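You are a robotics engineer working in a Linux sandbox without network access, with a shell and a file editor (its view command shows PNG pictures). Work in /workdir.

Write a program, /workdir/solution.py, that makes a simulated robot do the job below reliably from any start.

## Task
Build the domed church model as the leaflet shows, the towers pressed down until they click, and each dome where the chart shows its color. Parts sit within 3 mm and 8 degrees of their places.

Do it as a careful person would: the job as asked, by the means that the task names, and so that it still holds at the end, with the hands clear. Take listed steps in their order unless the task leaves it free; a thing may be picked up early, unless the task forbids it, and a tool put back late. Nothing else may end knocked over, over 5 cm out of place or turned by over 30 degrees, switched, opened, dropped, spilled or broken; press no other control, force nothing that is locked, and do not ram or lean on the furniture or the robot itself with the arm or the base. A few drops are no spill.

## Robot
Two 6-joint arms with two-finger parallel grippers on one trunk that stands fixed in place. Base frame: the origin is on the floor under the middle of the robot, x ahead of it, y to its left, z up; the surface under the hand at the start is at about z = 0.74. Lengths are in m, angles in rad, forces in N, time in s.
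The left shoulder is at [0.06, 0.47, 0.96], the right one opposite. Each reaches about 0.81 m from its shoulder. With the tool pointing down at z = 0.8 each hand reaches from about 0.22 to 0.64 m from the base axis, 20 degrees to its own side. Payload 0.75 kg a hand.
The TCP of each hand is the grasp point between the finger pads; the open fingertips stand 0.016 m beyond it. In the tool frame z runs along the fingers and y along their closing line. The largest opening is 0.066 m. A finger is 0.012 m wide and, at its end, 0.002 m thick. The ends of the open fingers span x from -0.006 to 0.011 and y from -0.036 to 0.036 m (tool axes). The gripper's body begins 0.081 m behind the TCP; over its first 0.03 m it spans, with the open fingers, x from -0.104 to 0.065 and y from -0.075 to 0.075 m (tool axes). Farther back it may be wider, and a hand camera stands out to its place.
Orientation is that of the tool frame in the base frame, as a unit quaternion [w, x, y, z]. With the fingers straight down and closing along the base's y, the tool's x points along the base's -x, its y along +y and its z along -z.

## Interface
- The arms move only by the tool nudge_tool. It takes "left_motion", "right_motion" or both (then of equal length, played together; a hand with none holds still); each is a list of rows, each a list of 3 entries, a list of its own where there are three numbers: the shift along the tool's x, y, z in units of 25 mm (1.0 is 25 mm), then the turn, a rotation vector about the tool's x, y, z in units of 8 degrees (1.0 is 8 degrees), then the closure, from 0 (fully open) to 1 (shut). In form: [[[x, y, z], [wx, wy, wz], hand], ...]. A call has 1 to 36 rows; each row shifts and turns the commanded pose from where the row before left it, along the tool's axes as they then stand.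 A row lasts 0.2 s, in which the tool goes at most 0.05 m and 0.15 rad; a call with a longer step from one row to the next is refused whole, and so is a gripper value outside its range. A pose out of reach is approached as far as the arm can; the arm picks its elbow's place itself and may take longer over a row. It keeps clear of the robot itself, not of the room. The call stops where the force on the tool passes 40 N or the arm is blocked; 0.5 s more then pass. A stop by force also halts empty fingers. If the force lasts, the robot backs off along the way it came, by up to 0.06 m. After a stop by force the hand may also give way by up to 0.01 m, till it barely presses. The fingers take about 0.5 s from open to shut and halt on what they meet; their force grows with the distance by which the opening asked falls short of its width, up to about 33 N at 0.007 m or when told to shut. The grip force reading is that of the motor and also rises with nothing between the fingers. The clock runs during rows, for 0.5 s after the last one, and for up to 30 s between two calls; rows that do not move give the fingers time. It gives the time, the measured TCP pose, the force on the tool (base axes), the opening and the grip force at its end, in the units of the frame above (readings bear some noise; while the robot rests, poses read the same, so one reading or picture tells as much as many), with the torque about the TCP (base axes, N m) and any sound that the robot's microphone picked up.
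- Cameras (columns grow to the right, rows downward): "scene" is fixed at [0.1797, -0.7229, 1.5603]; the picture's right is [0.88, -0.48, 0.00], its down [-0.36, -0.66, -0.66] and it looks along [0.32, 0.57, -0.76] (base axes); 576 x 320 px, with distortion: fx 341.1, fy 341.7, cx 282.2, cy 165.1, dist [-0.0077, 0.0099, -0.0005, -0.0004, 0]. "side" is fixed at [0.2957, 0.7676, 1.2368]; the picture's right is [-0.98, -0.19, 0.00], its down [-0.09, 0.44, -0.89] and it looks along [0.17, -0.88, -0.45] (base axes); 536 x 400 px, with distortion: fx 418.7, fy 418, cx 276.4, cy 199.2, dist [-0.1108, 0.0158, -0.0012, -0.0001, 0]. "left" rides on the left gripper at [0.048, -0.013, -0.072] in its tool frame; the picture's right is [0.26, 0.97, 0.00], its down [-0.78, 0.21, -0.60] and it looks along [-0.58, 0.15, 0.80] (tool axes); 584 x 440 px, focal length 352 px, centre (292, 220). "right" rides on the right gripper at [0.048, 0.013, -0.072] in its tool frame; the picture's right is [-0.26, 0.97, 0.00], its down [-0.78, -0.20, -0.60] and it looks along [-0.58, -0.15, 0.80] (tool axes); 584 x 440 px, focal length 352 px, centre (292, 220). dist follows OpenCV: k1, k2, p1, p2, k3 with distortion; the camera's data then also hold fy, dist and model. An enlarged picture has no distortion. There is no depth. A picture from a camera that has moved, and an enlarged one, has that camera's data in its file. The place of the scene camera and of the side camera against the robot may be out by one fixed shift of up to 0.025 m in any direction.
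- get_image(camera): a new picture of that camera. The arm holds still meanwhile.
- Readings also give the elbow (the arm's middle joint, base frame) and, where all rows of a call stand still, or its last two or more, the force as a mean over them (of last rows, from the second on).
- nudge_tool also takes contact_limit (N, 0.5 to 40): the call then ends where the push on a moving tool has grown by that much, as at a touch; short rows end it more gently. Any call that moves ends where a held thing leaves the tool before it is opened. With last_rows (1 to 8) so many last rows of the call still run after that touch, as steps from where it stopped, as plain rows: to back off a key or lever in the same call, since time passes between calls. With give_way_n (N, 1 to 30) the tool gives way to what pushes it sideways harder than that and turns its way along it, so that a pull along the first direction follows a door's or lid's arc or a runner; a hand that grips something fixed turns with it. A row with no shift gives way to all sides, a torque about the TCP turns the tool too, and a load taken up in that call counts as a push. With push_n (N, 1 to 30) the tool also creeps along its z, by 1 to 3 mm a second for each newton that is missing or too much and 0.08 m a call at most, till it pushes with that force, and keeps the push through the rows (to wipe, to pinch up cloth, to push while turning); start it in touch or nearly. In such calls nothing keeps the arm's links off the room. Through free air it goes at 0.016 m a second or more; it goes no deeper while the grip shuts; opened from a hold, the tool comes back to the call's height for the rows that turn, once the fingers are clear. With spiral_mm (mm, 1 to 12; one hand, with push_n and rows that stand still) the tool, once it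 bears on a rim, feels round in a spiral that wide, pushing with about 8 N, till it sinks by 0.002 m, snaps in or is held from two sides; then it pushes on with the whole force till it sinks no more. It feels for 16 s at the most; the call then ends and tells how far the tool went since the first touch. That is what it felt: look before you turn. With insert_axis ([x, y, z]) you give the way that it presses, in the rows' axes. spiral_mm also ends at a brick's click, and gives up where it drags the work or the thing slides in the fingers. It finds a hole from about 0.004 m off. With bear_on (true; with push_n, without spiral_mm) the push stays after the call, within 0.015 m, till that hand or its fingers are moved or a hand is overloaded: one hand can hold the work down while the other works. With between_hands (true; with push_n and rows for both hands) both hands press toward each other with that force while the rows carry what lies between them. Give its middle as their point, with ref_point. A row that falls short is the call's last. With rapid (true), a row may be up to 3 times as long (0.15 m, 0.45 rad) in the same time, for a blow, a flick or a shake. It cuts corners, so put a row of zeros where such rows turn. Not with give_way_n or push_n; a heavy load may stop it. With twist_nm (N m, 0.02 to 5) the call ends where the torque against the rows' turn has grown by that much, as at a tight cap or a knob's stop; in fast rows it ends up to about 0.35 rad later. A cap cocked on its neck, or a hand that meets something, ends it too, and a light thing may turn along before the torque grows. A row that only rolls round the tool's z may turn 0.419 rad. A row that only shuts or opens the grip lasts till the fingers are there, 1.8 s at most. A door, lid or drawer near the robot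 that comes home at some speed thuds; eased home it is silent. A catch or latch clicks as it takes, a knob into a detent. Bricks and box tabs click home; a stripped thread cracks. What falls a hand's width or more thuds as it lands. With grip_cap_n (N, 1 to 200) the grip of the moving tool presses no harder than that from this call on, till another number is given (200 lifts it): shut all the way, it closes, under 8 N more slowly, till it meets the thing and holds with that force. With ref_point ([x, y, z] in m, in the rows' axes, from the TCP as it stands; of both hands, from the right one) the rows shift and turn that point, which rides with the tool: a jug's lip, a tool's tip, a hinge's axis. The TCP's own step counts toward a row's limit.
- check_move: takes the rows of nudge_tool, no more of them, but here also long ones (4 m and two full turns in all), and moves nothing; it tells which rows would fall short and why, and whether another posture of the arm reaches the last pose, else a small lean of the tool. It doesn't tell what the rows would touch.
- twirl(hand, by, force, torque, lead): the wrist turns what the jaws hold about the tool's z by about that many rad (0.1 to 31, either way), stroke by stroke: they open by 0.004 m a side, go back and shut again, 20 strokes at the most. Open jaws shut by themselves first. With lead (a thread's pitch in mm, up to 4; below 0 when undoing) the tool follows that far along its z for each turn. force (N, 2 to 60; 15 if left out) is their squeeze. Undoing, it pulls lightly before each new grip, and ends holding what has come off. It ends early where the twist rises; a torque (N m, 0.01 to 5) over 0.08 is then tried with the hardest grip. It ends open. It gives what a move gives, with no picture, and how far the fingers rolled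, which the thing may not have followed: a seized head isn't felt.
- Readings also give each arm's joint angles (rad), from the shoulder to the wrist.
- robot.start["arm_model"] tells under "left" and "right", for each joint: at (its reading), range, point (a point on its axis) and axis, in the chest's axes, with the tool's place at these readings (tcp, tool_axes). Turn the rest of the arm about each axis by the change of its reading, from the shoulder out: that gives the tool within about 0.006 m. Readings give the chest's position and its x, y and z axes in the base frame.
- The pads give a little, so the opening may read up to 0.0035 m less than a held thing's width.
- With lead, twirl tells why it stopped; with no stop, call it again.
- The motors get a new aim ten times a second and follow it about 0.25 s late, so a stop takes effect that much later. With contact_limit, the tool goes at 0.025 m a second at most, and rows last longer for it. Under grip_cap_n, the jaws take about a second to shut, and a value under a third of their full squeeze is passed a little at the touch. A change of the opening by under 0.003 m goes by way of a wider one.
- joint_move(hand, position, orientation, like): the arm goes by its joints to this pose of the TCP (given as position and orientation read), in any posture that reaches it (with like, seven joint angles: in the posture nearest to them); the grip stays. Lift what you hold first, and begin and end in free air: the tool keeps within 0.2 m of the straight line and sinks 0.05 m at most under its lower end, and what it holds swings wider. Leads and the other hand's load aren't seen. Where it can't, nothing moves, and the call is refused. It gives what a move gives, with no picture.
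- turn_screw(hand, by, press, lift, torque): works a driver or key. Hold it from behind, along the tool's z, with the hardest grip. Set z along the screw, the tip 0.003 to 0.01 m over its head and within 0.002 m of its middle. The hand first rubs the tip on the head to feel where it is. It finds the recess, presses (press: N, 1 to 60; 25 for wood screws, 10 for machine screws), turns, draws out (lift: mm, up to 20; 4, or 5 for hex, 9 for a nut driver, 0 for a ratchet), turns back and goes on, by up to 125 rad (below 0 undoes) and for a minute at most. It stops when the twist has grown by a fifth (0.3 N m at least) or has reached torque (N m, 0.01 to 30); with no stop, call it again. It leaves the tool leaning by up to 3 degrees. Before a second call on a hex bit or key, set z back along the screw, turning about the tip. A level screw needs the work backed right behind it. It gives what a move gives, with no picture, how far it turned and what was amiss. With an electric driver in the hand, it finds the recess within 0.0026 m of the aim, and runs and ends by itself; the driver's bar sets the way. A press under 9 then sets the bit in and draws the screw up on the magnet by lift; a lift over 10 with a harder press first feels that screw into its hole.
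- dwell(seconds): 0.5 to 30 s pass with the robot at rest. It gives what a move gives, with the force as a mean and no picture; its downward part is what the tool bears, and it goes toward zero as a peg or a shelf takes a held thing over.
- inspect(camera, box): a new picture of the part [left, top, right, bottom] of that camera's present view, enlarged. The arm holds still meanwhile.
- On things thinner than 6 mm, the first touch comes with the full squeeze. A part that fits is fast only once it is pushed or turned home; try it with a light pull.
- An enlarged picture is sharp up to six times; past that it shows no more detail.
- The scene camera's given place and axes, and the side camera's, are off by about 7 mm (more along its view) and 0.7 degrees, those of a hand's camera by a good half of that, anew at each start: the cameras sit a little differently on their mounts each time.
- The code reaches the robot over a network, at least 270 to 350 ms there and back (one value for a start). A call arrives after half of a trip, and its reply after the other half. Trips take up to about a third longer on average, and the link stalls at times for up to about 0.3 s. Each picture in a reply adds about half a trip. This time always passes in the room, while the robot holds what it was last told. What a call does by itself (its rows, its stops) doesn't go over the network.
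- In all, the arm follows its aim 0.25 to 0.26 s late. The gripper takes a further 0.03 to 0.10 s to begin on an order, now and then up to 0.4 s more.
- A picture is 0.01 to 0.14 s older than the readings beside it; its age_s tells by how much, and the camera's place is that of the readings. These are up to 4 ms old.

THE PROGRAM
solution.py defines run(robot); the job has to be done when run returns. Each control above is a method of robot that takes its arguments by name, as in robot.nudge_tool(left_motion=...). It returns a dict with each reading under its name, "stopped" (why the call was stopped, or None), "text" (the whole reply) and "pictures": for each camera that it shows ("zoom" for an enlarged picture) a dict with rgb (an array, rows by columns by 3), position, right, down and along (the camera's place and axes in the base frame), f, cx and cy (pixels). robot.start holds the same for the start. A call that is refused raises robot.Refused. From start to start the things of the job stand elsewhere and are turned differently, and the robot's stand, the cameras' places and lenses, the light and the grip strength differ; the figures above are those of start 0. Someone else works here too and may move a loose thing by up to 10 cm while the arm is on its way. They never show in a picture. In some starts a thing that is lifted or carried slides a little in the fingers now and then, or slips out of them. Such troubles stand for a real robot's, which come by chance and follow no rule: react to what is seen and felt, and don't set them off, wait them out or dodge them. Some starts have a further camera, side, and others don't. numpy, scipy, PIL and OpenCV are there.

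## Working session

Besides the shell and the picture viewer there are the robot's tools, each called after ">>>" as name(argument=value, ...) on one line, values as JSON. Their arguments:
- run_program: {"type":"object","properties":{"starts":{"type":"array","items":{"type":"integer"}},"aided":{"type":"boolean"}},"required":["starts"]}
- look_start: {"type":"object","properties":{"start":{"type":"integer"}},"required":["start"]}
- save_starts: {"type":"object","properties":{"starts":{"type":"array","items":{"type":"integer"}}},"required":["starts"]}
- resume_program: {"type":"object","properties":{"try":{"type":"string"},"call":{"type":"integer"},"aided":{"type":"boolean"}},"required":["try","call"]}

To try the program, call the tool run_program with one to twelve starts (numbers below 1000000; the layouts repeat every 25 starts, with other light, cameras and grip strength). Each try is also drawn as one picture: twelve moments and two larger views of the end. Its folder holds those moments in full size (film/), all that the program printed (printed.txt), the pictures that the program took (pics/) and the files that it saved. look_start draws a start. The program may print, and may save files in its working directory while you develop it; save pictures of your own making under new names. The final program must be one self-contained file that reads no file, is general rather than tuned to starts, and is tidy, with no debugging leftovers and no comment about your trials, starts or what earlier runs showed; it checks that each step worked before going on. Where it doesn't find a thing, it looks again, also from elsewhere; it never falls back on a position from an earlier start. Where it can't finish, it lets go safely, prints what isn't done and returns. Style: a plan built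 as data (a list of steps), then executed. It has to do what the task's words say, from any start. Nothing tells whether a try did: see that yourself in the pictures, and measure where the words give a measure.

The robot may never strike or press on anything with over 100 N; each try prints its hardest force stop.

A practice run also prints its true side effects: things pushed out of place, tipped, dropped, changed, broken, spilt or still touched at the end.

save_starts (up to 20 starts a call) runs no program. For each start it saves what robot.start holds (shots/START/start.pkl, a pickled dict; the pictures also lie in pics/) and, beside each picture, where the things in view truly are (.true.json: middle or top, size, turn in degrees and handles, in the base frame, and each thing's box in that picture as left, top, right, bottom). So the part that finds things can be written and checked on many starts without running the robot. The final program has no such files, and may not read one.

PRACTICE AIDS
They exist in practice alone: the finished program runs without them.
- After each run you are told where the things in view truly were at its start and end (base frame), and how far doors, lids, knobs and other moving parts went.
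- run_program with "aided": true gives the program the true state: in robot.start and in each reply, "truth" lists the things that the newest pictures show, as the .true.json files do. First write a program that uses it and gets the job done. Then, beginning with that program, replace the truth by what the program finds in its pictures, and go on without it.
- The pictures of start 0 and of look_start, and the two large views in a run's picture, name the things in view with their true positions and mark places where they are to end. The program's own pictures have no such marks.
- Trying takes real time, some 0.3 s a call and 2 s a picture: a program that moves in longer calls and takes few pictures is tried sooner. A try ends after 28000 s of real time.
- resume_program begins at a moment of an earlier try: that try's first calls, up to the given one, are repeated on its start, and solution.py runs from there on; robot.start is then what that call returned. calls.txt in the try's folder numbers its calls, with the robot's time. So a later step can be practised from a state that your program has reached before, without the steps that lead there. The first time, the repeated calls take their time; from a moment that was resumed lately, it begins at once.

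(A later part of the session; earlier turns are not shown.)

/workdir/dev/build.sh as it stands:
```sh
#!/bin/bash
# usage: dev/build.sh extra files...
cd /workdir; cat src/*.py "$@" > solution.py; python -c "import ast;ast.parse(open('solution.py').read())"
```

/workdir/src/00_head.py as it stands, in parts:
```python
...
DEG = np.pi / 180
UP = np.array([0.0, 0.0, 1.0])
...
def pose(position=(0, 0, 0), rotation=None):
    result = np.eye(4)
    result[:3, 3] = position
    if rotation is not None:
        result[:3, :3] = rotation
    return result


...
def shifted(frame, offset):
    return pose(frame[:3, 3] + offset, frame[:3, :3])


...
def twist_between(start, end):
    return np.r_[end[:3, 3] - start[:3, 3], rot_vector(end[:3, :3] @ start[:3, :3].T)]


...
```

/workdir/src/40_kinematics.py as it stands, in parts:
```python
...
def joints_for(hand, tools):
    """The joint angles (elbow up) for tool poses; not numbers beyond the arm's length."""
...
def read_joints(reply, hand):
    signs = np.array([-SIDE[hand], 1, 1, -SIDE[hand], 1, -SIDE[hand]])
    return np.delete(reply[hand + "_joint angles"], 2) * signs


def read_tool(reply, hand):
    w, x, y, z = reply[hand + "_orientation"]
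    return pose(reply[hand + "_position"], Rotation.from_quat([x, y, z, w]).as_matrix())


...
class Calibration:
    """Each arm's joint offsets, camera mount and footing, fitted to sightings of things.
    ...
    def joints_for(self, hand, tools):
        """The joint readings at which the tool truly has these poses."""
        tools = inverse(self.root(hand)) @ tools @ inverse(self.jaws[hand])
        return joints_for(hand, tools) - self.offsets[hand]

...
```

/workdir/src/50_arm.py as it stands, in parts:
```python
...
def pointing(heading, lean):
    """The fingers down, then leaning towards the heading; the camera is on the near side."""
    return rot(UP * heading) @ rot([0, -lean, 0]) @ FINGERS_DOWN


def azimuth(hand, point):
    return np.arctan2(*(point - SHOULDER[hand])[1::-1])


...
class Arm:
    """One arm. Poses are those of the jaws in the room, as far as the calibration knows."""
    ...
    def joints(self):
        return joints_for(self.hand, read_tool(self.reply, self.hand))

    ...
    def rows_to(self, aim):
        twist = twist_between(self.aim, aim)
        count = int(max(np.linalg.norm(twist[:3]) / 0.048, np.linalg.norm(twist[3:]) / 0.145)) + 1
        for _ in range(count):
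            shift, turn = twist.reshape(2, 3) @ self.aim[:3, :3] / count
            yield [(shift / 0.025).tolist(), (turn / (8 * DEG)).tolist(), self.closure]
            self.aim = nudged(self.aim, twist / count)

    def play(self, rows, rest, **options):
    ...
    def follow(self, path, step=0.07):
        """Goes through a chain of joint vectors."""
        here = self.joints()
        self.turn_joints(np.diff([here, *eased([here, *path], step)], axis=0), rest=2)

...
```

```bash
cd /workdir && cat runs/020_start3/trace.txt | head -230
```

```text
  90 STOCK base [ 516. -241.] 84 20 parts 6 clutter; jaws (-0.1 0.2 -1.1|0.0 0.0 -0.0) (0.8 -0.1 -2.1|-0.0 0.0 0.1)
  90 PICK short tower [556.  66.] left lean 20 cost 0.8
 115     go (-0.0 0.4 -3.4|-0.2 0.9 0.1) 
 127     go (-1.0 1.5 -4.5|0.4 0.3 0.0) 
 127   #16 part (-0.8 -0.2 0.8|-0.1 -0.5 -0.9) s0.47
 130     slide (0.3 -0.7 3.1|-0.2 -0.3 -0.2) F[ 2 -1  2] 
 133     slide (-0.4 0.6 1.2|0.0 -0.0 0.1) F[-1  0  1] 
 133   #17 part (-0.2 -0.3 -0.4|-0.2 -0.0 -0.2) s0.32
 135     creep -8 (0.2 0.6 -3.0|0.4 -0.1 0.1) F[0 0 0] 
 137     creep -1 (-1.0 0.6 -0.7|0.3 0.4 0.1) F[-3  3  1] 
 142 SET DOWN [307.  40.]
 155     go (0.1 3.9 -3.1|0.3 0.3 -0.1) 
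 155   #18 load (0.6 0.1 1.6|-0.5 -1.7 -0.3) s0.30 w27.3
 160     slide (0.7 -2.1 -0.4|-0.3 0.0 0.1) F[-1  2  1] 
 162     creep -7 (-0.0 0.7 -0.1|0.1 -0.1 -0.0) F[ 0 -1  0] 
 164     creep -8 (0.7 -0.4 4.7|-0.1 -0.4 0.1) F[-2  4 10] 
 165     relax (0.0 -0.2 0.1|0.0 0.0 -0.0) F[0 2 4] 
 168     open (0.1 -0.1 0.1|-0.0 0.0 -0.0) F[0 0 0] 
 171   #19 part (-0.6 1.1 0.9|-0.0 -0.2 -0.5) s0.45
 171 PICK short tower [542. 143.] left lean -0 cost 0.3
 184     go (0.2 0.6 -1.9|-0.1 0.3 0.4) 
 184   #20 part (-0.3 -0.0 0.7|-0.0 -0.7 -0.4) s0.52
 187     slide (0.7 1.0 -0.6|0.3 0.1 -0.3) F[-1  0  1] 
 190     slide (-2.6 -1.1 -1.8|0.1 0.7 0.4) F[-4  2  0] 
 190   #21 part (-0.1 0.1 0.1|-0.1 -0.2 0.0) s0.35
 192     creep -4 (1.0 0.3 -3.6|-0.0 -0.2 -0.3) F[ 3 -2  0] 
 194     creep -0 (-1.6 2.0 -3.0|0.4 0.3 0.0) F[ 2 -2  0] 
 199 SET DOWN [307. 120.]
 209     go (-1.5 1.4 -1.9|0.6 -0.1 0.0) 
 209   #22 load (-1.0 -0.1 -0.4|-0.1 -0.8 0.1) s0.23 w27.6
 213     slide (0.8 -0.5 0.7|-0.4 -0.2 -0.6) F[ 0 -1  0] 
 215     creep -8 (-0.7 0.9 -0.5|0.1 0.4 -0.1) F[0 0 1] 
 217     creep -7 (0.2 0.4 4.0|-0.0 -0.0 0.2) F[-1  1  7] 
 219     relax (-0.1 -0.5 -0.0|0.1 -0.3 0.4) F[0 0 6] 
 222     open (0.4 -0.3 0.2|-0.1 0.1 -0.0) F[0 0 0] 
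 224   #23 part (0.4 0.2 0.4|-0.2 -0.5 0.1) s0.46
 224 PICK short tower [308. 120.] right lean 20 cost 1.1
 237     go (0.9 0.9 -5.0|-0.5 0.9 0.0) 
 250     go (-0.1 -1.7 -4.8|-0.5 -0.1 0.5) 
 250   #24 part (-0.8 -1.5 0.3|0.8 0.1 -0.2) s0.54
 254     slide (0.2 0.0 1.9|0.4 0.1 -0.3) F[1 1 1] 
 256     slide (1.6 -0.9 1.5|-0.5 -0.2 0.1) F[-2 -4  0] 
 256   #25 part (-0.4 0.3 -0.4|0.3 -0.0 -0.0) s0.38
 259     creep -8 (0.6 1.2 0.6|-0.2 0.2 0.1) F[0 1 0] 
 261     creep -5 (-0.0 -0.2 -0.2|-0.3 0.0 0.0) F[0 0 1] 
 266 MOUNT short tower [ 586. -160.  774.]
 280     go (0.7 -1.2 -2.6|0.2 0.5 -0.3) 
 280   #26 load (-0.5 0.2 -1.0|-0.2 -0.5 -0.2) s0.33 w27.4
 280   #26 site (-1.8 0.1 -0.4|-0.0 0.5 -0.1) s0.62
 283     slide (-1.4 -1.1 -4.0|-0.6 0.2 0.1) F[-3 -2  0] 
 285     creep -5 (-1.7 0.6 0.7|-0.2 0.3 0.2) F[-3 -2  0] 
 285   #27 load (-0.2 -0.0 -0.1|0.1 -0.4 -0.2) s0.30 w27.4
 285   #27 site (0.4 -0.1 -0.3|-0.3 -0.0 -0.1) s0.62
 287     creep -4 (1.8 -0.8 2.7|0.3 -0.8 0.2) F[-2 -1  1] 
 289     creep -5 (1.2 -0.4 1.0|0.6 -0.8 0.0) F[1 0 1] 
 291     creep -9 (-0.9 0.3 -1.5|0.2 -0.6 -0.1) F[1 0 1] 
 293     creep -5 (-0.6 0.3 2.4|0.3 -0.4 0.3) F[0 0 1] 
 295     press 4 (-0.1 -0.6 -1.0|0.0 0.4 0.1) F[4 2 2] snap
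 296     relax (-0.4 0.1 -0.4|-0.0 0.1 0.0) F[ 0 -1  2] 
 298     open (-1.2 -0.2 -1.6|-0.2 0.3 -0.1) F[-2 -2  0] 
 301 PICK short tower [307.  40.] right lean -0 cost 0.3
 314     go (-0.4 -1.1 -1.1|-0.4 0.2 0.1) 
 314   #28 part (-0.2 -1.7 0.0|0.5 -0.3 -0.1) s0.60
 317     slide (1.1 0.2 -1.3|-0.2 0.1 -0.1) F[-1 -1  1] 
 320     slide (-0.8 0.5 0.8|0.2 -0.2 -0.1) F[1 0 1] 
 320   #29 part (-0.2 0.3 0.2|0.5 -0.2 0.1) s0.41
 322     creep -7 (-0.2 -0.8 -1.6|-0.7 0.5 0.2) F[ 0 -1  0] 
 324     creep -2 (1.3 0.1 -2.3|-0.2 -0.0 -0.2) F[1 0 2] 
 329 MOUNT short tower [ 445. -146.  774.]
 337     go (1.2 -1.4 0.6|-0.1 -0.3 -0.3) 
 337   #30 load (-0.2 0.2 -0.5|-0.1 -0.1 0.1) s0.32 w27.3
 337   #30 site (0.4 -0.7 0.3|-0.1 0.1 0.2) s0.49
 340     slide (-0.3 -1.5 -0.3|-0.1 -0.1 0.2) F[0 0 1] 
 343     creep -9 (-3.0 0.3 -2.2|-0.3 0.9 0.0) F[-1  0  2] 
 343   #31 load (0.0 0.0 0.1|-0.0 0.2 -0.0) s0.33 w27.3
 343   #31 site (-0.3 0.7 0.2|0.1 -0.1 -0.1) s0.24
 345     creep -0 (1.2 -1.4 -0.4|-0.5 0.2 -0.1) F[0 1 1] 
 346     creep -2 (1.3 0.3 0.1|0.1 -0.2 -0.2) F[1 0 0] 
 348     creep -8 (1.7 2.1 5.5|0.4 -0.4 0.1) F[-1 -2 12] 
 350     relax (-1.7 -0.7 -0.3|-0.4 0.4 0.2) F[-2 -2  0] 
 352     slide (1.9 1.8 2.4|0.3 -0.0 0.0) F[ 2  0 -2] 
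 354     creep -9 (0.6 -1.0 0.1|0.0 -0.2 0.0) F[-1  0  0] 
 354   #32 load (0.0 -0.0 -0.1|-0.0 -0.0 -0.0) s0.32 w27.3
 354   #32 site (-0.0 -0.4 -1.1|0.1 -0.3 0.1) s0.31
 357     creep -4 (0.6 0.7 -0.0|-0.1 0.1 -0.1) F[0 0 2] 
 358     creep -2 (0.1 0.5 -0.4|-0.2 0.2 0.2) F[0 1 0] 
 360     creep -7 (0.3 -0.2 1.7|-0.3 0.4 0.1) F[1 0 1] 
 362     creep -8 (0.4 0.1 1.5|-0.1 0.1 -0.1) F[-2 -1  7] snap
 364     relax (-0.0 0.0 -0.0|-0.0 0.0 -0.1) F[-1 -2  7] 
 366     open (-0.3 -0.2 -0.5|0.0 0.2 -0.0) F[-1  0  1] 
 368 PICK short tower [ 331. -300.] right lean -0 cost 0.2
 379     go (-1.2 -4.0 -4.3|-0.5 0.6 0.4) 
 379   #33 part (-0.9 0.0 0.9|0.5 -0.6 0.1) s0.56
 382     slide (0.0 0.4 1.0|0.2 0.2 -0.2) F[2 1 1] 
 386     slide (0.4 0.4 -1.2|-0.3 -0.2 0.2) F[1 0 1] 
 386   #34 part (-0.1 -0.3 0.1|0.2 -0.4 -0.1) s0.44
 388     creep -5 (-0.2 0.5 -0.6|-0.2 -0.0 -0.1) F[0 0 1] 
 390     creep -3 (-0.8 -0.2 -0.4|-0.2 0.0 0.2) F[ 0 -1  1] 
 396 MOUNT short tower [ 570. -299.  774.]
 408     go (2.0 -2.9 -2.0|-0.2 -0.2 0.3) 
 408   #35 load (-0.2 0.1 -0.4|0.1 -0.1 -0.1) s0.33 w27.5
 408   #35 site (-0.1 -0.3 -0.4|0.6 -0.3 -0.1) s0.37
 412     slide (0.7 -0.1 -1.6|-0.0 -0.2 -0.4) F[0 1 0] 
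 414     creep -7 (-1.4 0.8 -0.7|0.2 0.3 -0.3) F[0 1 1] 
 414   #36 load (0.0 0.0 -0.1|-0.0 -0.0 -0.0) s0.33 w27.5
 414   #36 site (-0.2 0.2 0.1|-0.1 0.0 0.0) s0.36
 416     creep -2 (-0.8 -0.9 -0.1|-0.1 0.1 0.2) F[-2  0  0] 
 417     creep -2 (-0.5 -0.8 -0.9|-0.1 0.1 -0.2) F[-3 -1  0] 
 419     creep -7 (0.5 -0.0 0.0|-0.0 0.2 0.3) F[-1 -1  1] 
 421     creep -7 (0.8 0.1 1.8|0.0 0.1 -0.2) F[-2 -1  3] 
 423     press 4 (-0.7 -0.1 -0.9|0.2 -0.3 -0.0) F[-2 -1 12] snap
 425     relax (-0.1 0.1 0.0|0.0 0.0 -0.0) F[-4 -2  6] 
 427     open (-0.0 0.1 -0.1|0.0 0.0 -0.0) F[-2 -1  1] 
 429 PICK short tower [ 383. -562.] right lean -0 cost 0.3
 442     go (-1.9 -0.1 -5.0|0.1 0.8 -0.5) 
 442   #37 part (-0.6 0.0 1.1|0.2 -0.5 -0.1) s0.58
 445     slide (-0.0 2.5 -0.5|0.5 0.1 0.3) F[0 0 1] 
 448     slide (-0.1 -0.1 -0.2|0.1 -0.2 -0.2) F[0 0 1] 
 448   #38 part (-0.2 -0.1 0.0|0.2 -0.5 -0.0) s0.42
 450     creep -6 (0.1 0.4 1.4|-0.2 0.3 -0.3) F[0 0 1] 
 452     creep -5 (-0.2 1.1 -1.4|-0.1 0.6 -0.3) F[0 0 1] 
 458 MOUNT short tower [ 431. -285.  774.]
 465     go (0.4 0.6 -1.5|-0.0 0.2 -0.2) 
 465   #39 load (0.7 0.2 -0.3|0.0 0.1 0.3) s0.34 w27.6
 465   #39 site (0.2 0.0 0.2|0.1 0.1 0.1) s0.39
 469     slide (-0.6 1.6 1.4|0.5 -0.4 0.1) F[-1 -1  1] 
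 471     creep -10 (0.1 -0.3 -0.6|0.1 -0.2 0.0) F[-1  0  1] 
 471   #40 load (0.0 0.0 0.0|-0.0 0.0 0.1) s0.35 w27.6
 471   #40 site (-0.0 -0.2 -0.4|0.0 -0.3 -0.0) s0.39
 473     creep -3 (-0.6 -0.5 -0.6|0.1 0.3 -0.0) F[ 0 -1  2] 
 475     creep -1 (0.7 -0.1 1.0|-0.2 -0.4 -0.2) F[1 0 2] 
 477     creep -9 (0.1 0.0 0.1|-0.3 -0.0 0.2) F[0 0 1] 
 479     creep -7 (0.3 0.0 1.4|0.2 0.2 0.3) F[0 0 4] snap
 481     relax (0.0 -0.0 -0.1|0.1 0.1 0.1) F[1 0 6] 
 482     open (-0.4 0.2 -0.2|-0.0 0.1 0.2) F[0 0 0] 
 485 PICK tall tower [390.  34.] right lean 10 cost 0.6
 499     go (0.0 1.1 -3.1|0.0 -0.1 0.3) 
 499   #41 part (-0.8 -0.7 0.6|0.2 -0.2 -0.5) s0.52
 502     slide (0.6 -0.1 1.7|-0.0 -0.4 -0.1) F[1 0 1] 
 505     slide (-0.9 -0.3 0.0|0.1 0.0 0.0) F[0 0 2] 
 505   #42 part (-0.5 -0.4 0.2|-0.1 0.3 0.0) s0.42
 507     creep -6 (-0.2 -1.6 -4.8|-0.2 0.3 0.1) F[-3 -3  0] 
 509     creep 1 (1.6 0.8 0.7|0.3 -0.0 -0.4) F[2 2 0] 
 514 MOUNT tall tower [ 577. -230.  774.]
 522     go (0.8 -0.9 5.3|-0.0 -0.5 -0.5) 
 522   #43 load (0.3 0.0 -0.2|0.0 0.4 -0.1) s0.43 w33.5
 522   #43 site (0.2 -0.2 0.1|0.1 -0.4 -0.1) s0.51
 526     slide (-1.3 1.7 -1.1|0.1 0.1 0.4) F[0 0 1] 
 528     creep -8 (-0.5 -0.1 -1.0|0.1 -0.0 -0.0) F[1 0 1] 
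 528   #44 load (-0.0 0.0 -0.1|-0.0 -0.0 0.0) s0.43 w33.5
 528   #44 site (-0.5 0.4 -0.4|-0.2 0.1 0.1) s0.48
 531     creep -2 (0.6 -1.6 -0.8|0.0 -0.5 0.1) F[0 0 0] 
 532     creep -1 (-0.9 -0.2 -0.2|0.2 -0.3 0.1) F[-2 -1 -2] 
 534     creep -7 (-0.5 -0.0 -0.4|0.2 -0.1 0.1) F[0 0 0] 
 536     creep -6 (-0.0 -0.0 1.8|0.2 -0.1 0.1) F[-2 -1  2] 
 538     press 4 (0.1 -0.3 -0.8|-0.1 -0.0 -0.0) F[-2  0  5] snap
 540     relax (0.3 0.0 -0.0|-0.0 0.1 0.0) F[-4 -2  3] 
 541     open (-0.2 1.0 -0.3|0.1 0.0 0.0) F[-2  0  1] 
 544 PICK tall tower [425. -51.] right lean -0 cost 0.1
 557     go (1.1 1.1 -1.7|-0.4 -0.1 0.5) 
 557   #45 part (-0.7 -0.7 0.4|0.1 -0.2 0.3) s0.55
 560     slide (-0.9 -0.8 -0.4|0.3 -0.0 -0.4) F[0 0 1] 
 563     slide (2.7 0.9 0.6|-0.0 -0.4 0.3) F[-2 -2  1] 
 563   #46 part (-0.4 0.2 0.3|-0.1 0.1 -0.5) s0.44
 565     creep -6 (-1.8 -0.6 -1.8|0.0 0.2 -0.1) F[0 1 1] 
 567     creep -2 (-1.0 -0.8 -1.3|-0.2 0.4 0.0) F[-3 -3  1] 
 572 MOUNT tall tower [ 438. -216.  774.]
 585     go (-0.0 0.5 -5.4|-0.3 0.0 0.2) 
 585   #47 load (0.5 0.2 -0.4|-0.2 -0.1 -0.2) s0.39 w33.3
 585   #47 site (0.9 -0.4 0.5|0.1 0.1 0.0) s0.52
 588     slide (0.2 -0.3 2.1|-0.1 0.3 0.4) F[-1  0  0] 
 591     creep -11 (-0.0 -1.0 -1.6|-0.2 0.4 0.1) F[1 0 0] 
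 591   #48 load (-0.0 0.0 0.1|-0.0 0.0 -0.0) s0.37 w33.3
 591   #48 site (-0.3 -0.2 -0.5|-0.2 -0.2 -0.0) s0.48
 593     creep -2 (-0.6 1.1 -0.4|0.2 0.2 -0.4) F[-1  0  1] 
 594     creep -2 (-0.7 0.2 1.0|0.0 0.2 -0.0) F[ 1 -1 -1] 
 596     creep -9 (-0.0 -0.2 -0.5|-0.0 0.3 -0.0) F[0 0 1] 
 598     creep -6 (0.5 0.2 1.6|0.0 0.2 -0.0) F[-2 -1  3] 
 600     press 4 (-0.4 -0.1 -1.0|0.2 -0.3 0.1) F[ 0  0 13] snap
 602     relax (-0.1 -0.0 0.1|0.0 0.0 0.0) F[0 0 5] 
 604     open (0.2 -0.5 -0.2|-0.3 -0.0 0.1) F[ 0 -1  0] 
 606 PICK tall tower [ 659. -628.] right lean 10 cost 0.6
 620     go (0.5 -2.3 0.8|0.0 -0.2 0.2) 
 620   #49 part (-1.0 0.5 0.8|-0.2 -0.2 0.1) s0.52
 623     slide (-0.8 -0.3 -3.6|0.1 0.2 -0.1) F[-3  1  0] 
 626     slide (1.0 0.5 2.6|0.0 0.0 0.1) F[-2  0  1] 
 626   #50 part (-0.0 0.5 0.1|0.2 0.2 -0.0) s0.41
 628     creep -9 (0.9 0.3 0.2|-0.2 -0.4 0.2) F[-1  0  1] 
 630     creep -4 (0.2 0.3 -0.9|-0.0 -0.2 -0.0) F[1 0 1] 
 636 MOUNT tall tower [ 515. -153.  774.]
 646     go (2.1 0.5 3.0|0.0 -0.3 0.2) 
 646   #51 load (-1.9 0.1 -2.4|-0.0 -0.5 -0.0) s0.43 w33.3
 646   #51 site (0.1 0.4 0.7|0.4 0.2 0.1) s0.56
 650     slide (-2.1 -0.3 -1.5|0.0 0.2 -0.2) F[0 0 0] 
 652     creep -8 (-2.9 -1.2 -2.6|-0.3 0.4 0.3) F[-2 -3  0] 
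 652   #52 load (0.0 -0.0 0.0|0.0 0.0 -0.1) s0.42 w33.3
 652   #52 site (-0.5 -0.0 -0.4|-0.3 -0.0 -0.0) s0.47
 654     creep -1 (1.8 0.3 1.9|0.3 -0.4 -0.2) F[-3 -2 -1] 
 655     creep -4 (0.4 0.7 0.1|0.2 -0.6 0.2) F[0 0 0] 
 657     creep -8 (-0.2 0.4 1.3|0.2 -0.2 0.0) F[0 0 0] 
 659     creep -8 (-0.3 0.1 1.3|0.3 -0.3 0.1) F[0 0 2] 
 661     press 4 (0.0 0.0 -1.1|-0.0 0.1 0.1) F[1 1 6] snap
 663     relax (0.0 0.1 0.0|-0.0 -0.0 0.2) F[1 1 4] 
 665     open (-0.5 0.3 -0.4|0.1 0.1 0.1) F[1 1 1] 
 667 PICK tall tower [ 363. -420.] right lean -0 cost 0.1
 678     go (-1.8 0.2 -4.3|-0.2 0.3 0.0) 
 678   #53 part (-0.6 -0.0 0.5|-0.0 -0.2 -0.4) s0.53
 682     slide (0.1 0.4 2.1|0.0 0.1 -0.2) F[0 0 1] 
 685     slide (-0.6 -1.6 0.2|-0.2 0.1 0.2) F[0 0 1] 
 685   #54 part (-0.5 -0.1 0.4|-0.1 0.1 0.1) s0.41
 688     creep -6 (-0.4 0.5 -0.6|0.2 -0.1 -0.2) F[0 0 1] 
 690     creep -3 (-1.0 -0.6 0.0|-0.1 0.2 0.0) F[-1  0  1] 
 696 MOUNT tall tower [ 501. -292.  774.]
 704     go (-0.3 0.9 -2.4|-0.1 -0.0 0.3) 
 704   #55 load (0.6 0.1 -0.2|-0.0 0.2 0.3) s0.42 w33.2
 704   #55 site (0.3 0.2 0.2|-0.1 0.2 0.0) s0.53
 707     slide (-0.9 -1.5 1.0|0.1 -0.1 0.1) F[-1  0  1] 
 710     creep -10 (0.8 -0.5 0.4|0.2 -0.3 -0.4) F[-1  0  0] 
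 710   #56 load (-0.0 0.0 -0.0|-0.0 -0.0 0.0) s0.38 w33.2
 710   #56 site (-0.1 0.1 0.2|0.3 -0.1 0.0) s0.46
 712     creep -3 (-0.1 1.2 -0.6|-0.1 -0.1 0.4) F[-2  0  0] 
 713     creep -1 (-1.8 -0.7 -1.2|-0.2 0.5 -0.3) F[-3 -1  0] 
 715     creep -6 (0.3 -0.0 3.2|0.0 -0.1 -0.1) F[-2  0  7] 
 717     relax (-0.2 -0.1 -0.3|-0.0 -0.0 -0.0) F[ 0 -1  0] 
 720     slide (1.8 -0.5 3.2|0.1 -0.3 0.2) F[ 1  0 -3] 
 722     creep -10 (-0.7 -0.4 -2.9|-0.0 0.4 -0.1) F[ 1 -1  0] 
 722   #57 load (0.1 -0.0 -0.0|0.0 0.1 0.1) s0.37 w33.2
 722   #57 site (-0.4 -0.2 0.0|0.0 -0.0 -0.0) s0.46
 724     creep -0 (-0.1 0.9 -0.2|-0.1 0.1 -0.1) F[ 1  0 -1] 
 726     creep -2 (0.7 -0.2 1.3|-0.1 -0.0 0.0) F[ 0  0 -1] 
```

View /workdir/start0/pics/000_scene.png

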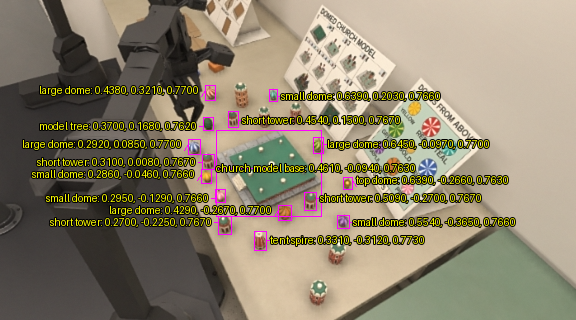

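```bash
cd /workdir && tail -n +230 runs/020_start3/trace.txt; cat dev/x8.py; ls runs/021_start1
```

```text
 726     creep -2 (0.7 -0.2 1.3|-0.1 -0.0 0.0) F[ 0  0 -1] 
 728     creep -9 (1.1 -0.1 4.1|-0.1 -0.4 0.0) F[-2 -1  4] 
 729     relax (-0.6 -0.0 -0.9|0.1 0.2 0.2) F[-2 -1  2] 
 732     slide (1.5 -0.1 2.1|0.2 -0.4 -0.4) F[ 1  0 -2] 
 734     creep -9 (-2.5 -0.2 -0.3|-0.1 0.1 0.1) F[-2 -1  0] 
 734   #58 load (0.0 -0.0 0.1|-0.0 0.0 0.1) s0.39 w33.2
 734   #58 site (0.2 0.1 0.0|0.0 -0.0 0.0) s0.46
 736     creep -3 (-0.5 -0.9 -0.6|-0.1 0.2 0.1) F[-3 -1  0] 
 738     creep -1 (0.2 0.0 -0.7|0.1 0.1 0.1) F[-2 -2  0] 
 740     creep -7 (1.5 0.4 4.8|0.1 -0.3 -0.0) F[-4 -2  7] 
 742     relax (0.2 0.4 -1.0|-0.1 -0.2 -0.0) F[-2 -1  1] 
 744     slide (1.6 1.3 5.1|0.1 -0.3 0.0) F[ 0  0 -2] 
 747     creep -12 (1.1 -0.5 -1.9|0.2 -0.0 -0.1) F[ 0  0 -1] 
 747   #59 load (1.5 -0.1 -0.2|0.1 1.8 -0.0) s0.39 w33.2
 747   #59 site (0.2 -0.1 -0.2|0.0 -0.0 0.0) s0.45
 749     creep -1 (0.3 -1.3 -2.6|-0.7 1.3 -0.1) F[ 2  2 -1] 
 750     creep 1 (-1.0 1.3 1.9|-0.5 1.3 0.1) F[ 2  0 -3] 
 753     creep -9 (1.5 1.1 4.5|-0.0 0.4 -0.0) F[-2 -2  8] 
 754     relax (0.2 -0.2 0.6|0.0 -0.2 -0.0) F[ 2  1 -1] 
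 757     slide (-1.4 -0.5 -1.4|0.0 0.2 0.1) F[ 3  0 -2] 
 759     creep -6 (1.1 -0.4 2.1|0.1 -0.6 0.1) F[0 0 1] 
 759   #60 load (0.0 0.0 -0.0|-0.0 0.0 -0.0) s0.37 w33.2
 759   #60 site (-0.0 -0.1 0.1|-0.1 -0.1 0.0) s0.47
 761     creep -5 (1.4 -0.2 -0.0|0.2 -0.5 0.1) F[1 0 1] 
 763     creep -2 (-0.5 -1.6 -1.4|-0.2 0.1 -0.4) F[0 0 0] 
 765     creep -6 (0.6 0.0 3.9|-0.2 -0.2 -0.0) F[-2 -2  7] 
 766     relax (-0.4 0.1 -0.3|-0.0 0.1 0.0) F[-3 -2  1] 
 769     slide (-0.1 2.1 1.8|0.2 0.1 0.1) F[ 1  1 -3] 
 771     creep -9 (-0.0 -0.2 -1.3|-0.1 -0.1 0.4) F[0 0 0] 
 771   #61 load (-0.0 0.0 0.0|-0.1 0.0 -0.0) s0.36 w33.2
 771   #61 site (-0.1 0.3 0.1|0.1 -0.1 0.0) s0.46
 773     creep -2 (0.3 -0.7 -0.3|-0.0 -0.1 -0.4) F[0 1 0] 
 775     creep -2 (-1.1 -1.0 -1.0|-0.3 0.5 0.0) F[-2 -1  0] 
 777     creep -7 (1.0 0.6 3.6|0.2 0.1 -0.1) F[-4 -2  6] 
 778     relax (-0.1 -0.1 -0.1|-0.1 0.1 0.0) F[-3 -1  0] 
 781     slide (2.0 0.9 2.1|0.3 -0.3 0.3) F[ 0  1 -3] 
 781 TROUBLE the tall tower does not go onto its peg #61 last scores [0.47, 0.36, 0.46]
Not done: the tall tower does not go onto its peg


import pickle
def run(robot):
    c=Calibration(robot.start); a=Arm(robot,'right',c); out=[]; rng=np.random.default_rng(1)
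    for p,lean in(([0.50,-0.25,0.93],0),([0.60,-0.08,0.92],30)):
        a.follow([a.joints_for(pose(p,pointing(azimuth('right',np.array(p)),lean*DEG)))])
        q0=joints_for('right',a.aim); q=q0.copy(); d=np.ones(6); span=np.array([12,32,24,18,18,14])*1e-3; log=[]
        for i in range(70):
            d=np.where(np.abs(q-q0)>span*rng.uniform(0.5,1.2,6),-np.sign(q-q0),d)
            st=d*rng.uniform(0,1,6)**1.5*span*0.45*(rng.uniform(size=6)>0.15); n=rng.integers(1,5); rows=[]
            for k in range(n): q=q+st/n; rows+=a.rows_to(forward('right',q)[0])
            a.play(rows,1); r1=a.joints()
            if i%7==0: a.play([],6)
            log.append((q.copy(),r1,a.joints(),read_joints(a.reply,'right'),n))
        out.append(log)
    pickle.dump(out,open('log.pkl','wb'))
calls.txt
film
film.png
log.pkl
pics
printed.txt
solution.py
```

```bash
cd /workdir && cat > dev/x9.py <<'EOF'


import pickle
def run(robot):
    c=Calibration(robot.start); a=Arm(robot,'right',c); out={}
    p=np.array([0.50,-0.25,0.90])
    a.follow([a.joints_for(pose(p,pointing(azimuth('right',p),10*DEG)))])
    A=a.aim.copy()
    def seg(z0,z1,n): return [r for k in range(1,n+1) for r in a.rows_to(shifted(A,UP*(z0+(z1-z0)*k/n)))]
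    def rec(key): out.setdefault(key,[]).append(np.r_[twist_between(A,read_tool(a.reply,'right')),a.joints()-joints_for('right',a.aim)])
    for n in (2,6,16):
        for i in range(8):
            a.play(seg(0,0.014,2)+seg(0.014,0,n),1); rec('cycle%d'%n)
    for i in range(8):
        a.play(seg(0,0.014,2),1); a.play(seg(0.014,0,6),1); rec('two calls')
    for i in range(8):
        a.play(seg(0,0.002,1)+seg(0.002,0,1),1); rec('tiny cycle')
    for i in range(6):
        a.play(seg(0,0.0002,1)+seg(0.0002,0,1),1); rec('micro cycle')
    for i in range(4):
        a.play([],3); rec('rest')
    a.play(seg(0,0.014,2),1)
    for i in range(24):
        a.play(seg(0.014-i*0.001,0.013-i*0.001,1),1); rec('stairs')
    pickle.dump(out,open('log.pkl','wb'))
EOF
dev/build.sh dev/x9.py
```

```text
(no output)
```

>>> run_program(starts=[3], aided=true)

```text
start 3: the program ran to its end; ended at 162 s after 84 calls; force stops 0; side effects: none; picture: runs/022_start3/film.png
truly, at the start (base frame, m): church model base middle [0.514, -0.242, 0.763], turned 84.0 degrees; small dome middle [0.354, -0.477, 0.766], turned -119.0 degrees; small dome middle [0.632, -0.044, 0.766], turned 156.0 degrees; small dome middle [0.373, -0.617, 0.766], turned -14.0 degrees; small dome middle [0.483, 0.048, 0.766], turned -179.0 degrees; large dome middle [0.315, -0.139, 0.77], turned -94.0 degrees; large dome middle [0.711, -0.488, 0.77], turned -74.0 degrees; large dome middle [0.312, -0.038, 0.77], turned -92.0 degrees; large dome middle [0.687, -0.315, 0.77], turned -24.0 degrees; tent spire middle [0.475, -0.558, 0.773], turned 159.0 degrees; top dome middle [0.693, -0.436, 0.763], turned 92.0 degrees; model tree middle [0.398, 0.138, 0.762], turned -98.0 degrees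; short tower middle [0.557, 0.064, 0.767], turned -112.0 degrees; short tower middle [0.33, -0.301, 0.767], turned -64.0 degrees; short tower middle [0.543, 0.14, 0.767], turned 79.0 degrees; short tower middle [0.381, -0.562, 0.767], turned -25.0 degrees
truly, at the end (base frame, m): church model base middle [0.514, -0.242, 0.763], turned 84.0 degrees; small dome middle [0.354, -0.477, 0.766], turned -119.0 degrees; small dome middle [0.632, -0.044, 0.766], turned 156.0 degrees; small dome middle [0.373, -0.617, 0.766], turned -14.0 degrees; small dome middle [0.483, 0.048, 0.766], turned -179.0 degrees; large dome middle [0.315, -0.139, 0.77], turned -94.0 degrees; large dome middle [0.711, -0.488, 0.77], turned -74.0 degrees; large dome middle [0.312, -0.038, 0.77], turned -92.0 degrees; large dome middle [0.687, -0.315, 0.77], turned -24.0 degrees; tent spire middle [0.475, -0.558, 0.773], turned 159.0 degrees; top dome middle [0.693, -0.436, 0.763], turned 92.0 degrees; model tree middle [0.398, 0.138, 0.762], turned -98.0 degrees; short tower middle [0.557, 0.064, 0.767], turned -112.0 degrees; short tower middle [0.33, -0.301, 0.767], turned -64.0 degrees; short tower middle [0.543, 0.14, 0.767], turned 79.0 degrees; short tower middle [0.381, -0.562, 0.767], turned -25.0 degrees
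```

```bash
cd /workdir && python -c "
import pickle,numpy as np
np.set_printoptions(precision=1,suppress=True,linewidth=200)
o=pickle.load(open('runs/022_start3/log.pkl','rb'))
for k,v in o.items():
    v=np.array(v)*1000; print(k); print(v if k!='stairs' else v[:,[0,1,2,6,7,8,9,10,11]])
"
```

```text
cycle2
[[ 1.2  1.   3.6  5.7 -2.8 -3.1 -0.7 -2.7 -7.7  4.   5.5  0.9]
 [ 1.   1.   2.8  5.7 -2.8 -3.1 -0.5 -2.3 -5.6  4.   2.9  1.1]
 [ 0.9  1.   3.2  3.3 -1.3 -3.2  0.3 -1.7 -8.3  2.1  7.4  2.7]
 [ 1.2  1.2  3.   5.7 -2.8 -3.1 -0.3 -1.7 -7.3  3.9  4.   1.3]
 [ 0.9  1.1  2.8  5.7 -2.8 -3.1 -0.2 -2.4 -5.4  3.9  2.8  1.4]
 [ 0.9  1.1  2.6  5.7 -2.8 -3.1 -0.2 -2.2 -5.1  3.9  2.2  1.4]
 [ 0.6  0.7  2.   3.3 -1.3 -3.2 -0.  -1.5 -4.4  2.1  3.3  2.4]
 [ 0.8  1.3  2.9  3.3 -1.3 -3.2  0.9 -1.2 -8.1  1.9  6.7  3.4]]
cycle6
[[ 0.4  1.1  2.5  3.3 -1.3 -3.2  0.9 -2.1 -5.2  1.9  4.6  3.4]
 [ 0.7  1.2  2.5  3.3 -1.3 -3.2  0.8 -1.1 -6.8  2.   5.3  3.3]
 [ 0.5  1.1  2.5  3.3 -1.3 -3.2  0.8 -1.8 -5.6  2.   4.8  3.3]
 [ 0.2  0.6  1.8  2.8  0.7 -3.1 -0.  -1.4 -4.1  2.7  4.8  2.1]
 [ 1.1  0.9  3.6  5.7 -2.8 -3.1 -0.8 -3.2 -7.   4.   5.2  0.8]
 [-0.1  0.4  1.6  2.8  0.7 -3.1 -0.1 -2.2 -2.   2.7  3.5  2. ]
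 [ 0.8  1.   2.4  5.7 -2.8 -3.1 -0.3 -2.4 -4.1  3.9  1.4  1.3]
 [ 1.4  1.   3.2  6.2 -4.7 -3.1 -0.7 -2.8 -6.   3.5  1.8  1.1]]
cycle16
[[  0.9   0.8   2.8   5.7  -2.8  -3.1  -0.8  -2.9  -4.7   4.    2.5   0.8]
 [  2.1   1.7   2.3   3.3  -1.3  -3.2   0.5   3.8 -14.1   2.    7.7   2.9]
 [  2.7   2.    3.3   5.7  -2.8  -3.1  -0.2   3.2 -16.5   3.9   8.3   1.4]
 [  3.7   2.4   2.5   6.6  -6.6  -3.1   0.    5.4 -16.7   2.8   2.4   2.1]
 [  5.2   3.    3.3   6.6  -6.6  -3.1  -0.3   9.4 -26.3   2.9   7.9   1.8]
 [  5.5   3.5   2.5   6.6  -6.6  -3.1   0.4  12.  -27.6   2.7   6.7   2.6]
 [  7.    3.9   0.8   6.2  -4.7  -3.1  -0.4  20.  -35.1   3.4   8.1   1.4]
 [  7.2   4.    1.3   6.2  -4.7  -3.1  -0.4  20.1 -37.    3.4  10.    1.4]]
two calls
[[  7.    3.9   1.4   5.7  -2.8  -3.1  -0.6  20.4 -38.1   4.   12.7   0.9]
 [  7.5   4.2   1.3   6.2  -4.7  -3.1  -0.3  21.2 -38.9   3.4  10.7   1.5]
 [  7.9   4.4   1.    6.2  -4.7  -3.1  -0.3  23.  -40.8   3.4  10.8   1.5]
 [  7.    4.    0.1   5.7  -2.8  -3.1  -0.4  22.1 -36.3   4.    9.2   1.1]
 [  7.3   4.1  -0.2   6.2  -4.7  -3.1  -0.3  22.4 -35.4   3.4   6.1   1.5]
 [  8.1   4.3   1.    6.2  -4.7  -3.1  -0.7  23.4 -41.5   3.5  11.1   1.1]
 [  7.4   3.9  -0.2   6.2  -4.7  -3.1  -0.8  22.4 -35.4   3.5   6.1   1. ]
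 [  7.5   4.2   0.2   6.2  -4.7  -3.1  -0.3  22.6 -37.2   3.4   7.7   1.5]]
tiny cycle
[[  7.4   4.1  -0.1   5.7  -2.8  -3.1  -0.6  23.7 -38.2   4.    9.5   0.9]
 [  6.3   3.7  -1.3   3.3  -1.3  -3.2   0.3  22.9 -32.9   2.1   7.4   2.7]
 [  6.    3.5  -1.7   2.7   0.6  -1.2  -0.1  23.4 -32.5   2.9   8.5   0. ]
 [  6.4   3.6  -2.    2.7   0.6  -1.2  -0.3  25.1 -34.2   2.9   8.5  -0.2]
 [  6.3   3.5  -2.    2.7   0.6  -1.2  -0.4  24.6 -33.5   2.9   8.2  -0.3]
 [  6.3   3.5  -2.1   2.7   0.6  -1.2  -0.4  24.8 -33.4   2.9   8.   -0.3]
 [  6.1   3.5  -2.2   2.2   2.6  -1.2  -0.4  25.5 -34.4   3.5  10.2  -0.5]
 [  6.1   3.5  -2.3   2.2   2.6  -1.2  -0.4  25.6 -34.2   3.5  10.   -0.5]]
micro cycle
[[  6.1   3.5  -2.4   2.2   2.6  -1.2  -0.4  25.7 -34.1   3.5   9.7  -0.5]
 [  5.9   3.4  -2.5   2.2   2.6  -1.2  -0.4  25.1 -32.8   3.5   8.9  -0.5]
 [  5.8   3.4  -2.5   2.2   2.6  -1.2  -0.3  24.9 -32.3   3.4   8.7  -0.4]
 [  5.9   3.4  -2.6   2.2   2.6  -1.2  -0.4  25.3 -32.6   3.5   8.7  -0.5]
 [  6.    3.5  -2.5   2.2   2.6  -1.2  -0.3  25.6 -33.5   3.4   9.2  -0.4]
 [  6.1   3.6  -2.4   2.2   2.6  -1.2  -0.2  25.8 -34.3   3.4   9.8  -0.3]]
rest
[[  6.2   3.6  -2.4   2.2   2.6  -1.2  -0.3  26.1 -34.8   3.4  10.   -0.4]
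 [  6.2   3.6  -2.4   2.2   2.6  -1.2  -0.3  26.1 -34.8   3.4  10.   -0.4]
 [  6.3   3.6  -2.5   2.2   2.6  -1.2  -0.4  26.5 -35.1   3.5   9.9  -0.5]
 [  6.3   3.6  -2.5   2.2   2.6  -1.2  -0.4  26.5 -35.1   3.5   9.9  -0.5]]
stairs
[[  3.6   2.1  -0.   -0.9  41.6 -24.4   4.    4.6   1.2]
 [  4.    2.3   0.3  -0.7  40.3 -26.8   3.5   6.2   1.7]
 [  4.1   2.4   0.5  -0.5  38.2 -27.3   3.1   7.    0.1]
 [  4.4   2.6   0.8  -0.2  36.6 -29.2   2.5   8.5   0.6]
 [  4.9   2.6   0.8  -0.4  35.7 -31.    1.9   9.3   2.7]
 [  5.8   3.2   0.9  -0.4  34.  -31.4   2.8   5.   -0.2]
 [  5.9   3.3   0.9  -0.3  33.2 -33.7   2.7   8.1  -0.1]
 [  6.3   3.4   0.9  -0.9  30.7 -32.6   3.9   5.2   0.8]
 [  6.2   3.4   0.8  -0.8  29.3 -33.6   3.9   7.5   0.9]
 [  6.5   3.6   0.7  -0.7  29.3 -36.8   3.8  10.8   1. ]
 [  6.2   3.5   0.1  -0.6  27.8 -35.8   3.8  11.3   1.1]
 [  6.2   3.3  -0.7  -0.8  26.1 -33.6   3.3   8.7   1.1]
 [  6.2   3.5  -1.7  -0.2  25.2 -31.9   2.7   6.    2. ]
 [  6.4   3.6  -1.9  -0.1  23.8 -32.3   2.3   5.9   0.3]
 [  6.7   3.7  -2.1  -0.7  22.4 -32.4   4.    5.1   0.8]
 [  7.    3.9  -2.7  -0.4  21.8 -32.8   3.4   4.    1.4]
 [  6.3   3.4  -3.9  -0.9  20.5 -30.2   4.1   4.6   0.6]
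 [  6.5   3.5  -4.1  -0.7  19.1 -30.4   3.5   4.4   1. ]
 [  6.7   3.8  -4.4  -0.3  19.1 -33.    3.4   7.    1.4]
 [  6.7   3.8  -4.8  -0.2  17.2 -31.8   2.9   5.7   1.9]
 [  6.6   3.4  -6.6  -1.2  19.6 -33.4   4.2   8.8   0.2]
 [  6.5   3.6  -8.   -0.5  19.  -30.8   3.5   4.8   1.2]
 [  6.2   3.5  -9.1  -0.4  18.1 -29.    3.5   3.9   1.3]
 [  6.1   3.4  -9.7  -0.7  18.2 -30.9   4.1   7.7   0.7]]
```

```bash
cd /workdir && sed -n '1,3p;16,22p;27,29p' runs/022_start3/calls.txt | cut -c1-700
```

```text
1 3.7 s nudge_tool
2 5.5 s nudge_tool
3 7.3 s nudge_tool
16 36.7 s nudge_tool
17 39.3 s nudge_tool
18 44.0 s nudge_tool
19 48.6 s nudge_tool
20 53.2 s nudge_tool
21 57.9 s nudge_tool
22 62.5 s nudge_tool
27 80.0 s nudge_tool
28 81.4 s nudge_tool
29 83.6 s nudge_tool
```

```bash
cd /workdir && cat > dev/x9.py <<'EOF'


import pickle
def run(robot):
    c=Calibration(robot.start); a=Arm(robot,'right',c); out={}
    p=np.array([0.50,-0.25,0.90])
    a.follow([a.joints_for(pose(p,pointing(azimuth('right',p),10*DEG)))])
    A=a.aim.copy()
    def seg(z0,z1,n): return [r for k in range(1,n+1) for r in a.rows_to(shifted(A,UP*(z0+(z1-z0)*k/n)))]
    def rec(key): out.setdefault(key,[]).append(np.r_[twist_between(A,read_tool(a.reply,'right'))[:3],read_joints(a.reply,'right')-joints_for('right',a.aim),a.reply['t']/1000])
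    for key,h,up,down,rest in (('28/2/6',.028,2,6,1),('28/2/16',.028,2,16,1),('14/2/6 rest 12',.014,2,6,12),('14/2/16',.014,2,16,1),('14/16/2',.014,16,2,1),('14/2/10',.014,2,10,1),('14/2/30',.014,2,30,1),('28/2/32',.028,2,32,1),('28/2/6 again',.028,2,6,1)):
        for i in range(6):
            a.play(seg(0,h,up)+seg(h,0,down),rest); rec(key)
    pickle.dump(out,open('log.pkl','wb'))
EOF
dev/build.sh dev/x9.py
```

```text
(no output)
```

>>> run_program(starts=[3,4], aided=true)

```text
start 3: the program ran to its end; ended at 260 s after 55 calls; force stops 0; side effects: none; picture: runs/023_start3/film.png
truly, at the start (base frame, m): church model base middle [0.514, -0.242, 0.763], turned 84.0 degrees; small dome middle [0.354, -0.477, 0.766], turned -119.0 degrees; small dome middle [0.632, -0.044, 0.766], turned 156.0 degrees; small dome middle [0.373, -0.617, 0.766], turned -14.0 degrees; small dome middle [0.483, 0.048, 0.766], turned -179.0 degrees; large dome middle [0.315, -0.139, 0.77], turned -94.0 degrees; large dome middle [0.711, -0.488, 0.77], turned -74.0 degrees; large dome middle [0.312, -0.038, 0.77], turned -92.0 degrees; large dome middle [0.687, -0.315, 0.77], turned -24.0 degrees; tent spire middle [0.475, -0.558, 0.773], turned 159.0 degrees; top dome middle [0.693, -0.436, 0.763], turned 92.0 degrees; model tree middle [0.398, 0.138, 0.762], turned -98.0 degrees; short tower middle [0.557, 0.064, 0.767], turned -112.0 degrees; short tower middle [0.33, -0.301, 0.767], turned -64.0 degrees; short tower middle [0.543, 0.14, 0.767], turned 79.0 degrees; short tower middle [0.381, -0.562, 0.767], turned -25.0 degrees
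truly, at the end (base frame, m): church model base middle [0.514, -0.242, 0.763], turned 84.0 degrees; small dome middle [0.354, -0.477, 0.766], turned -119.0 degrees; small dome middle [0.632, -0.044, 0.766], turned 156.0 degrees; small dome middle [0.373, -0.617, 0.766], turned -14.0 degrees; small dome middle [0.483, 0.048, 0.766], turned -179.0 degrees; large dome middle [0.315, -0.139, 0.77], turned -94.0 degrees; large dome middle [0.711, -0.488, 0.77], turned -74.0 degrees; large dome middle [0.312, -0.038, 0.77], turned -92.0 degrees; large dome middle [0.687, -0.315, 0.77], turned -24.0 degrees; tent spire middle [0.475, -0.558, 0.773], turned 159.0 degrees; top dome middle [0.693, -0.436, 0.763], turned 92.0 degrees; model tree middle [0.398, 0.138, 0.762], turned -98.0 degrees; short tower middle [0.557, 0.064, 0.767], turned -112.0 degrees; short tower middle [0.33, -0.301, 0.767], turned -64.0 degrees; short tower middle [0.543, 0.14, 0.767], turned 79.0 degrees; short tower middle [0.381, -0.562, 0.767], turned -25.0 degrees

start 4: the program ran to its end; ended at 265 s after 55 calls; force stops 0; side effects: none; picture: runs/023_start4/film.png
truly, at the start (base frame, m): church model base middle [0.516, 0.04, 0.763], turned -90.0 degrees; small dome middle [0.313, 0.073, 0.766], turned 40.0 degrees; small dome middle [0.56, 0.247, 0.766], turned 27.0 degrees; small dome middle [0.664, -0.231, 0.766], turned 11.0 degrees; small dome middle [0.329, 0.27, 0.766], turned -140.0 degrees; large dome middle [0.344, -0.012, 0.77], turned 116.0 degrees; large dome middle [0.363, -0.116, 0.77], turned -76.0 degrees; large dome middle [0.677, 0.224, 0.77], turned 89.0 degrees; large dome middle [0.516, -0.227, 0.77], turned -113.0 degrees;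 tent spire middle [0.595, -0.233, 0.773], turned 153.0 degrees; top dome middle [0.586, -0.177, 0.763], turned -118.0 degrees; model tree middle [0.335, 0.337, 0.762], turned 159.0 degrees; short tower middle [0.412, 0.238, 0.767], turned -71.0 degrees; short tower middle [0.359, -0.322, 0.767], turned -136.0 degrees; short tower middle [0.424, 0.315, 0.767], turned 24.0 degrees; short tower middle [0.488, -0.306, 0.767], turned 74.0 degrees
truly, at the end (base frame, m): church model base middle [0.516, 0.04, 0.763], turned -90.0 degrees; small dome middle [0.313, 0.073, 0.766], turned 40.0 degrees; small dome middle [0.56, 0.247, 0.766], turned 27.0 degrees; small dome middle [0.664, -0.231, 0.766], turned 11.0 degrees; small dome middle [0.329, 0.27, 0.766], turned -140.0 degrees; large dome middle [0.344, -0.012, 0.77], turned 116.0 degrees; large dome middle [0.363, -0.116, 0.77], turned -76.0 degrees; large dome middle [0.677, 0.224, 0.77], turned 89.0 degrees; large dome middle [0.516, -0.227, 0.77], turned -113.0 degrees; tent spire middle [0.595, -0.233, 0.773], turned 153.0 degrees; top dome middle [0.586, -0.177, 0.763], turned -118.0 degrees; model tree middle [0.335, 0.337, 0.762], turned 159.0 degrees; short tower middle [0.412, 0.238, 0.767], turned -71.0 degrees; short tower middle [0.359, -0.322, 0.767], turned -136.0 degrees; short tower middle [0.424, 0.315, 0.767], turned 24.0 degrees; short tower middle [0.488, -0.306, 0.767], turned 74.0 degrees
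```

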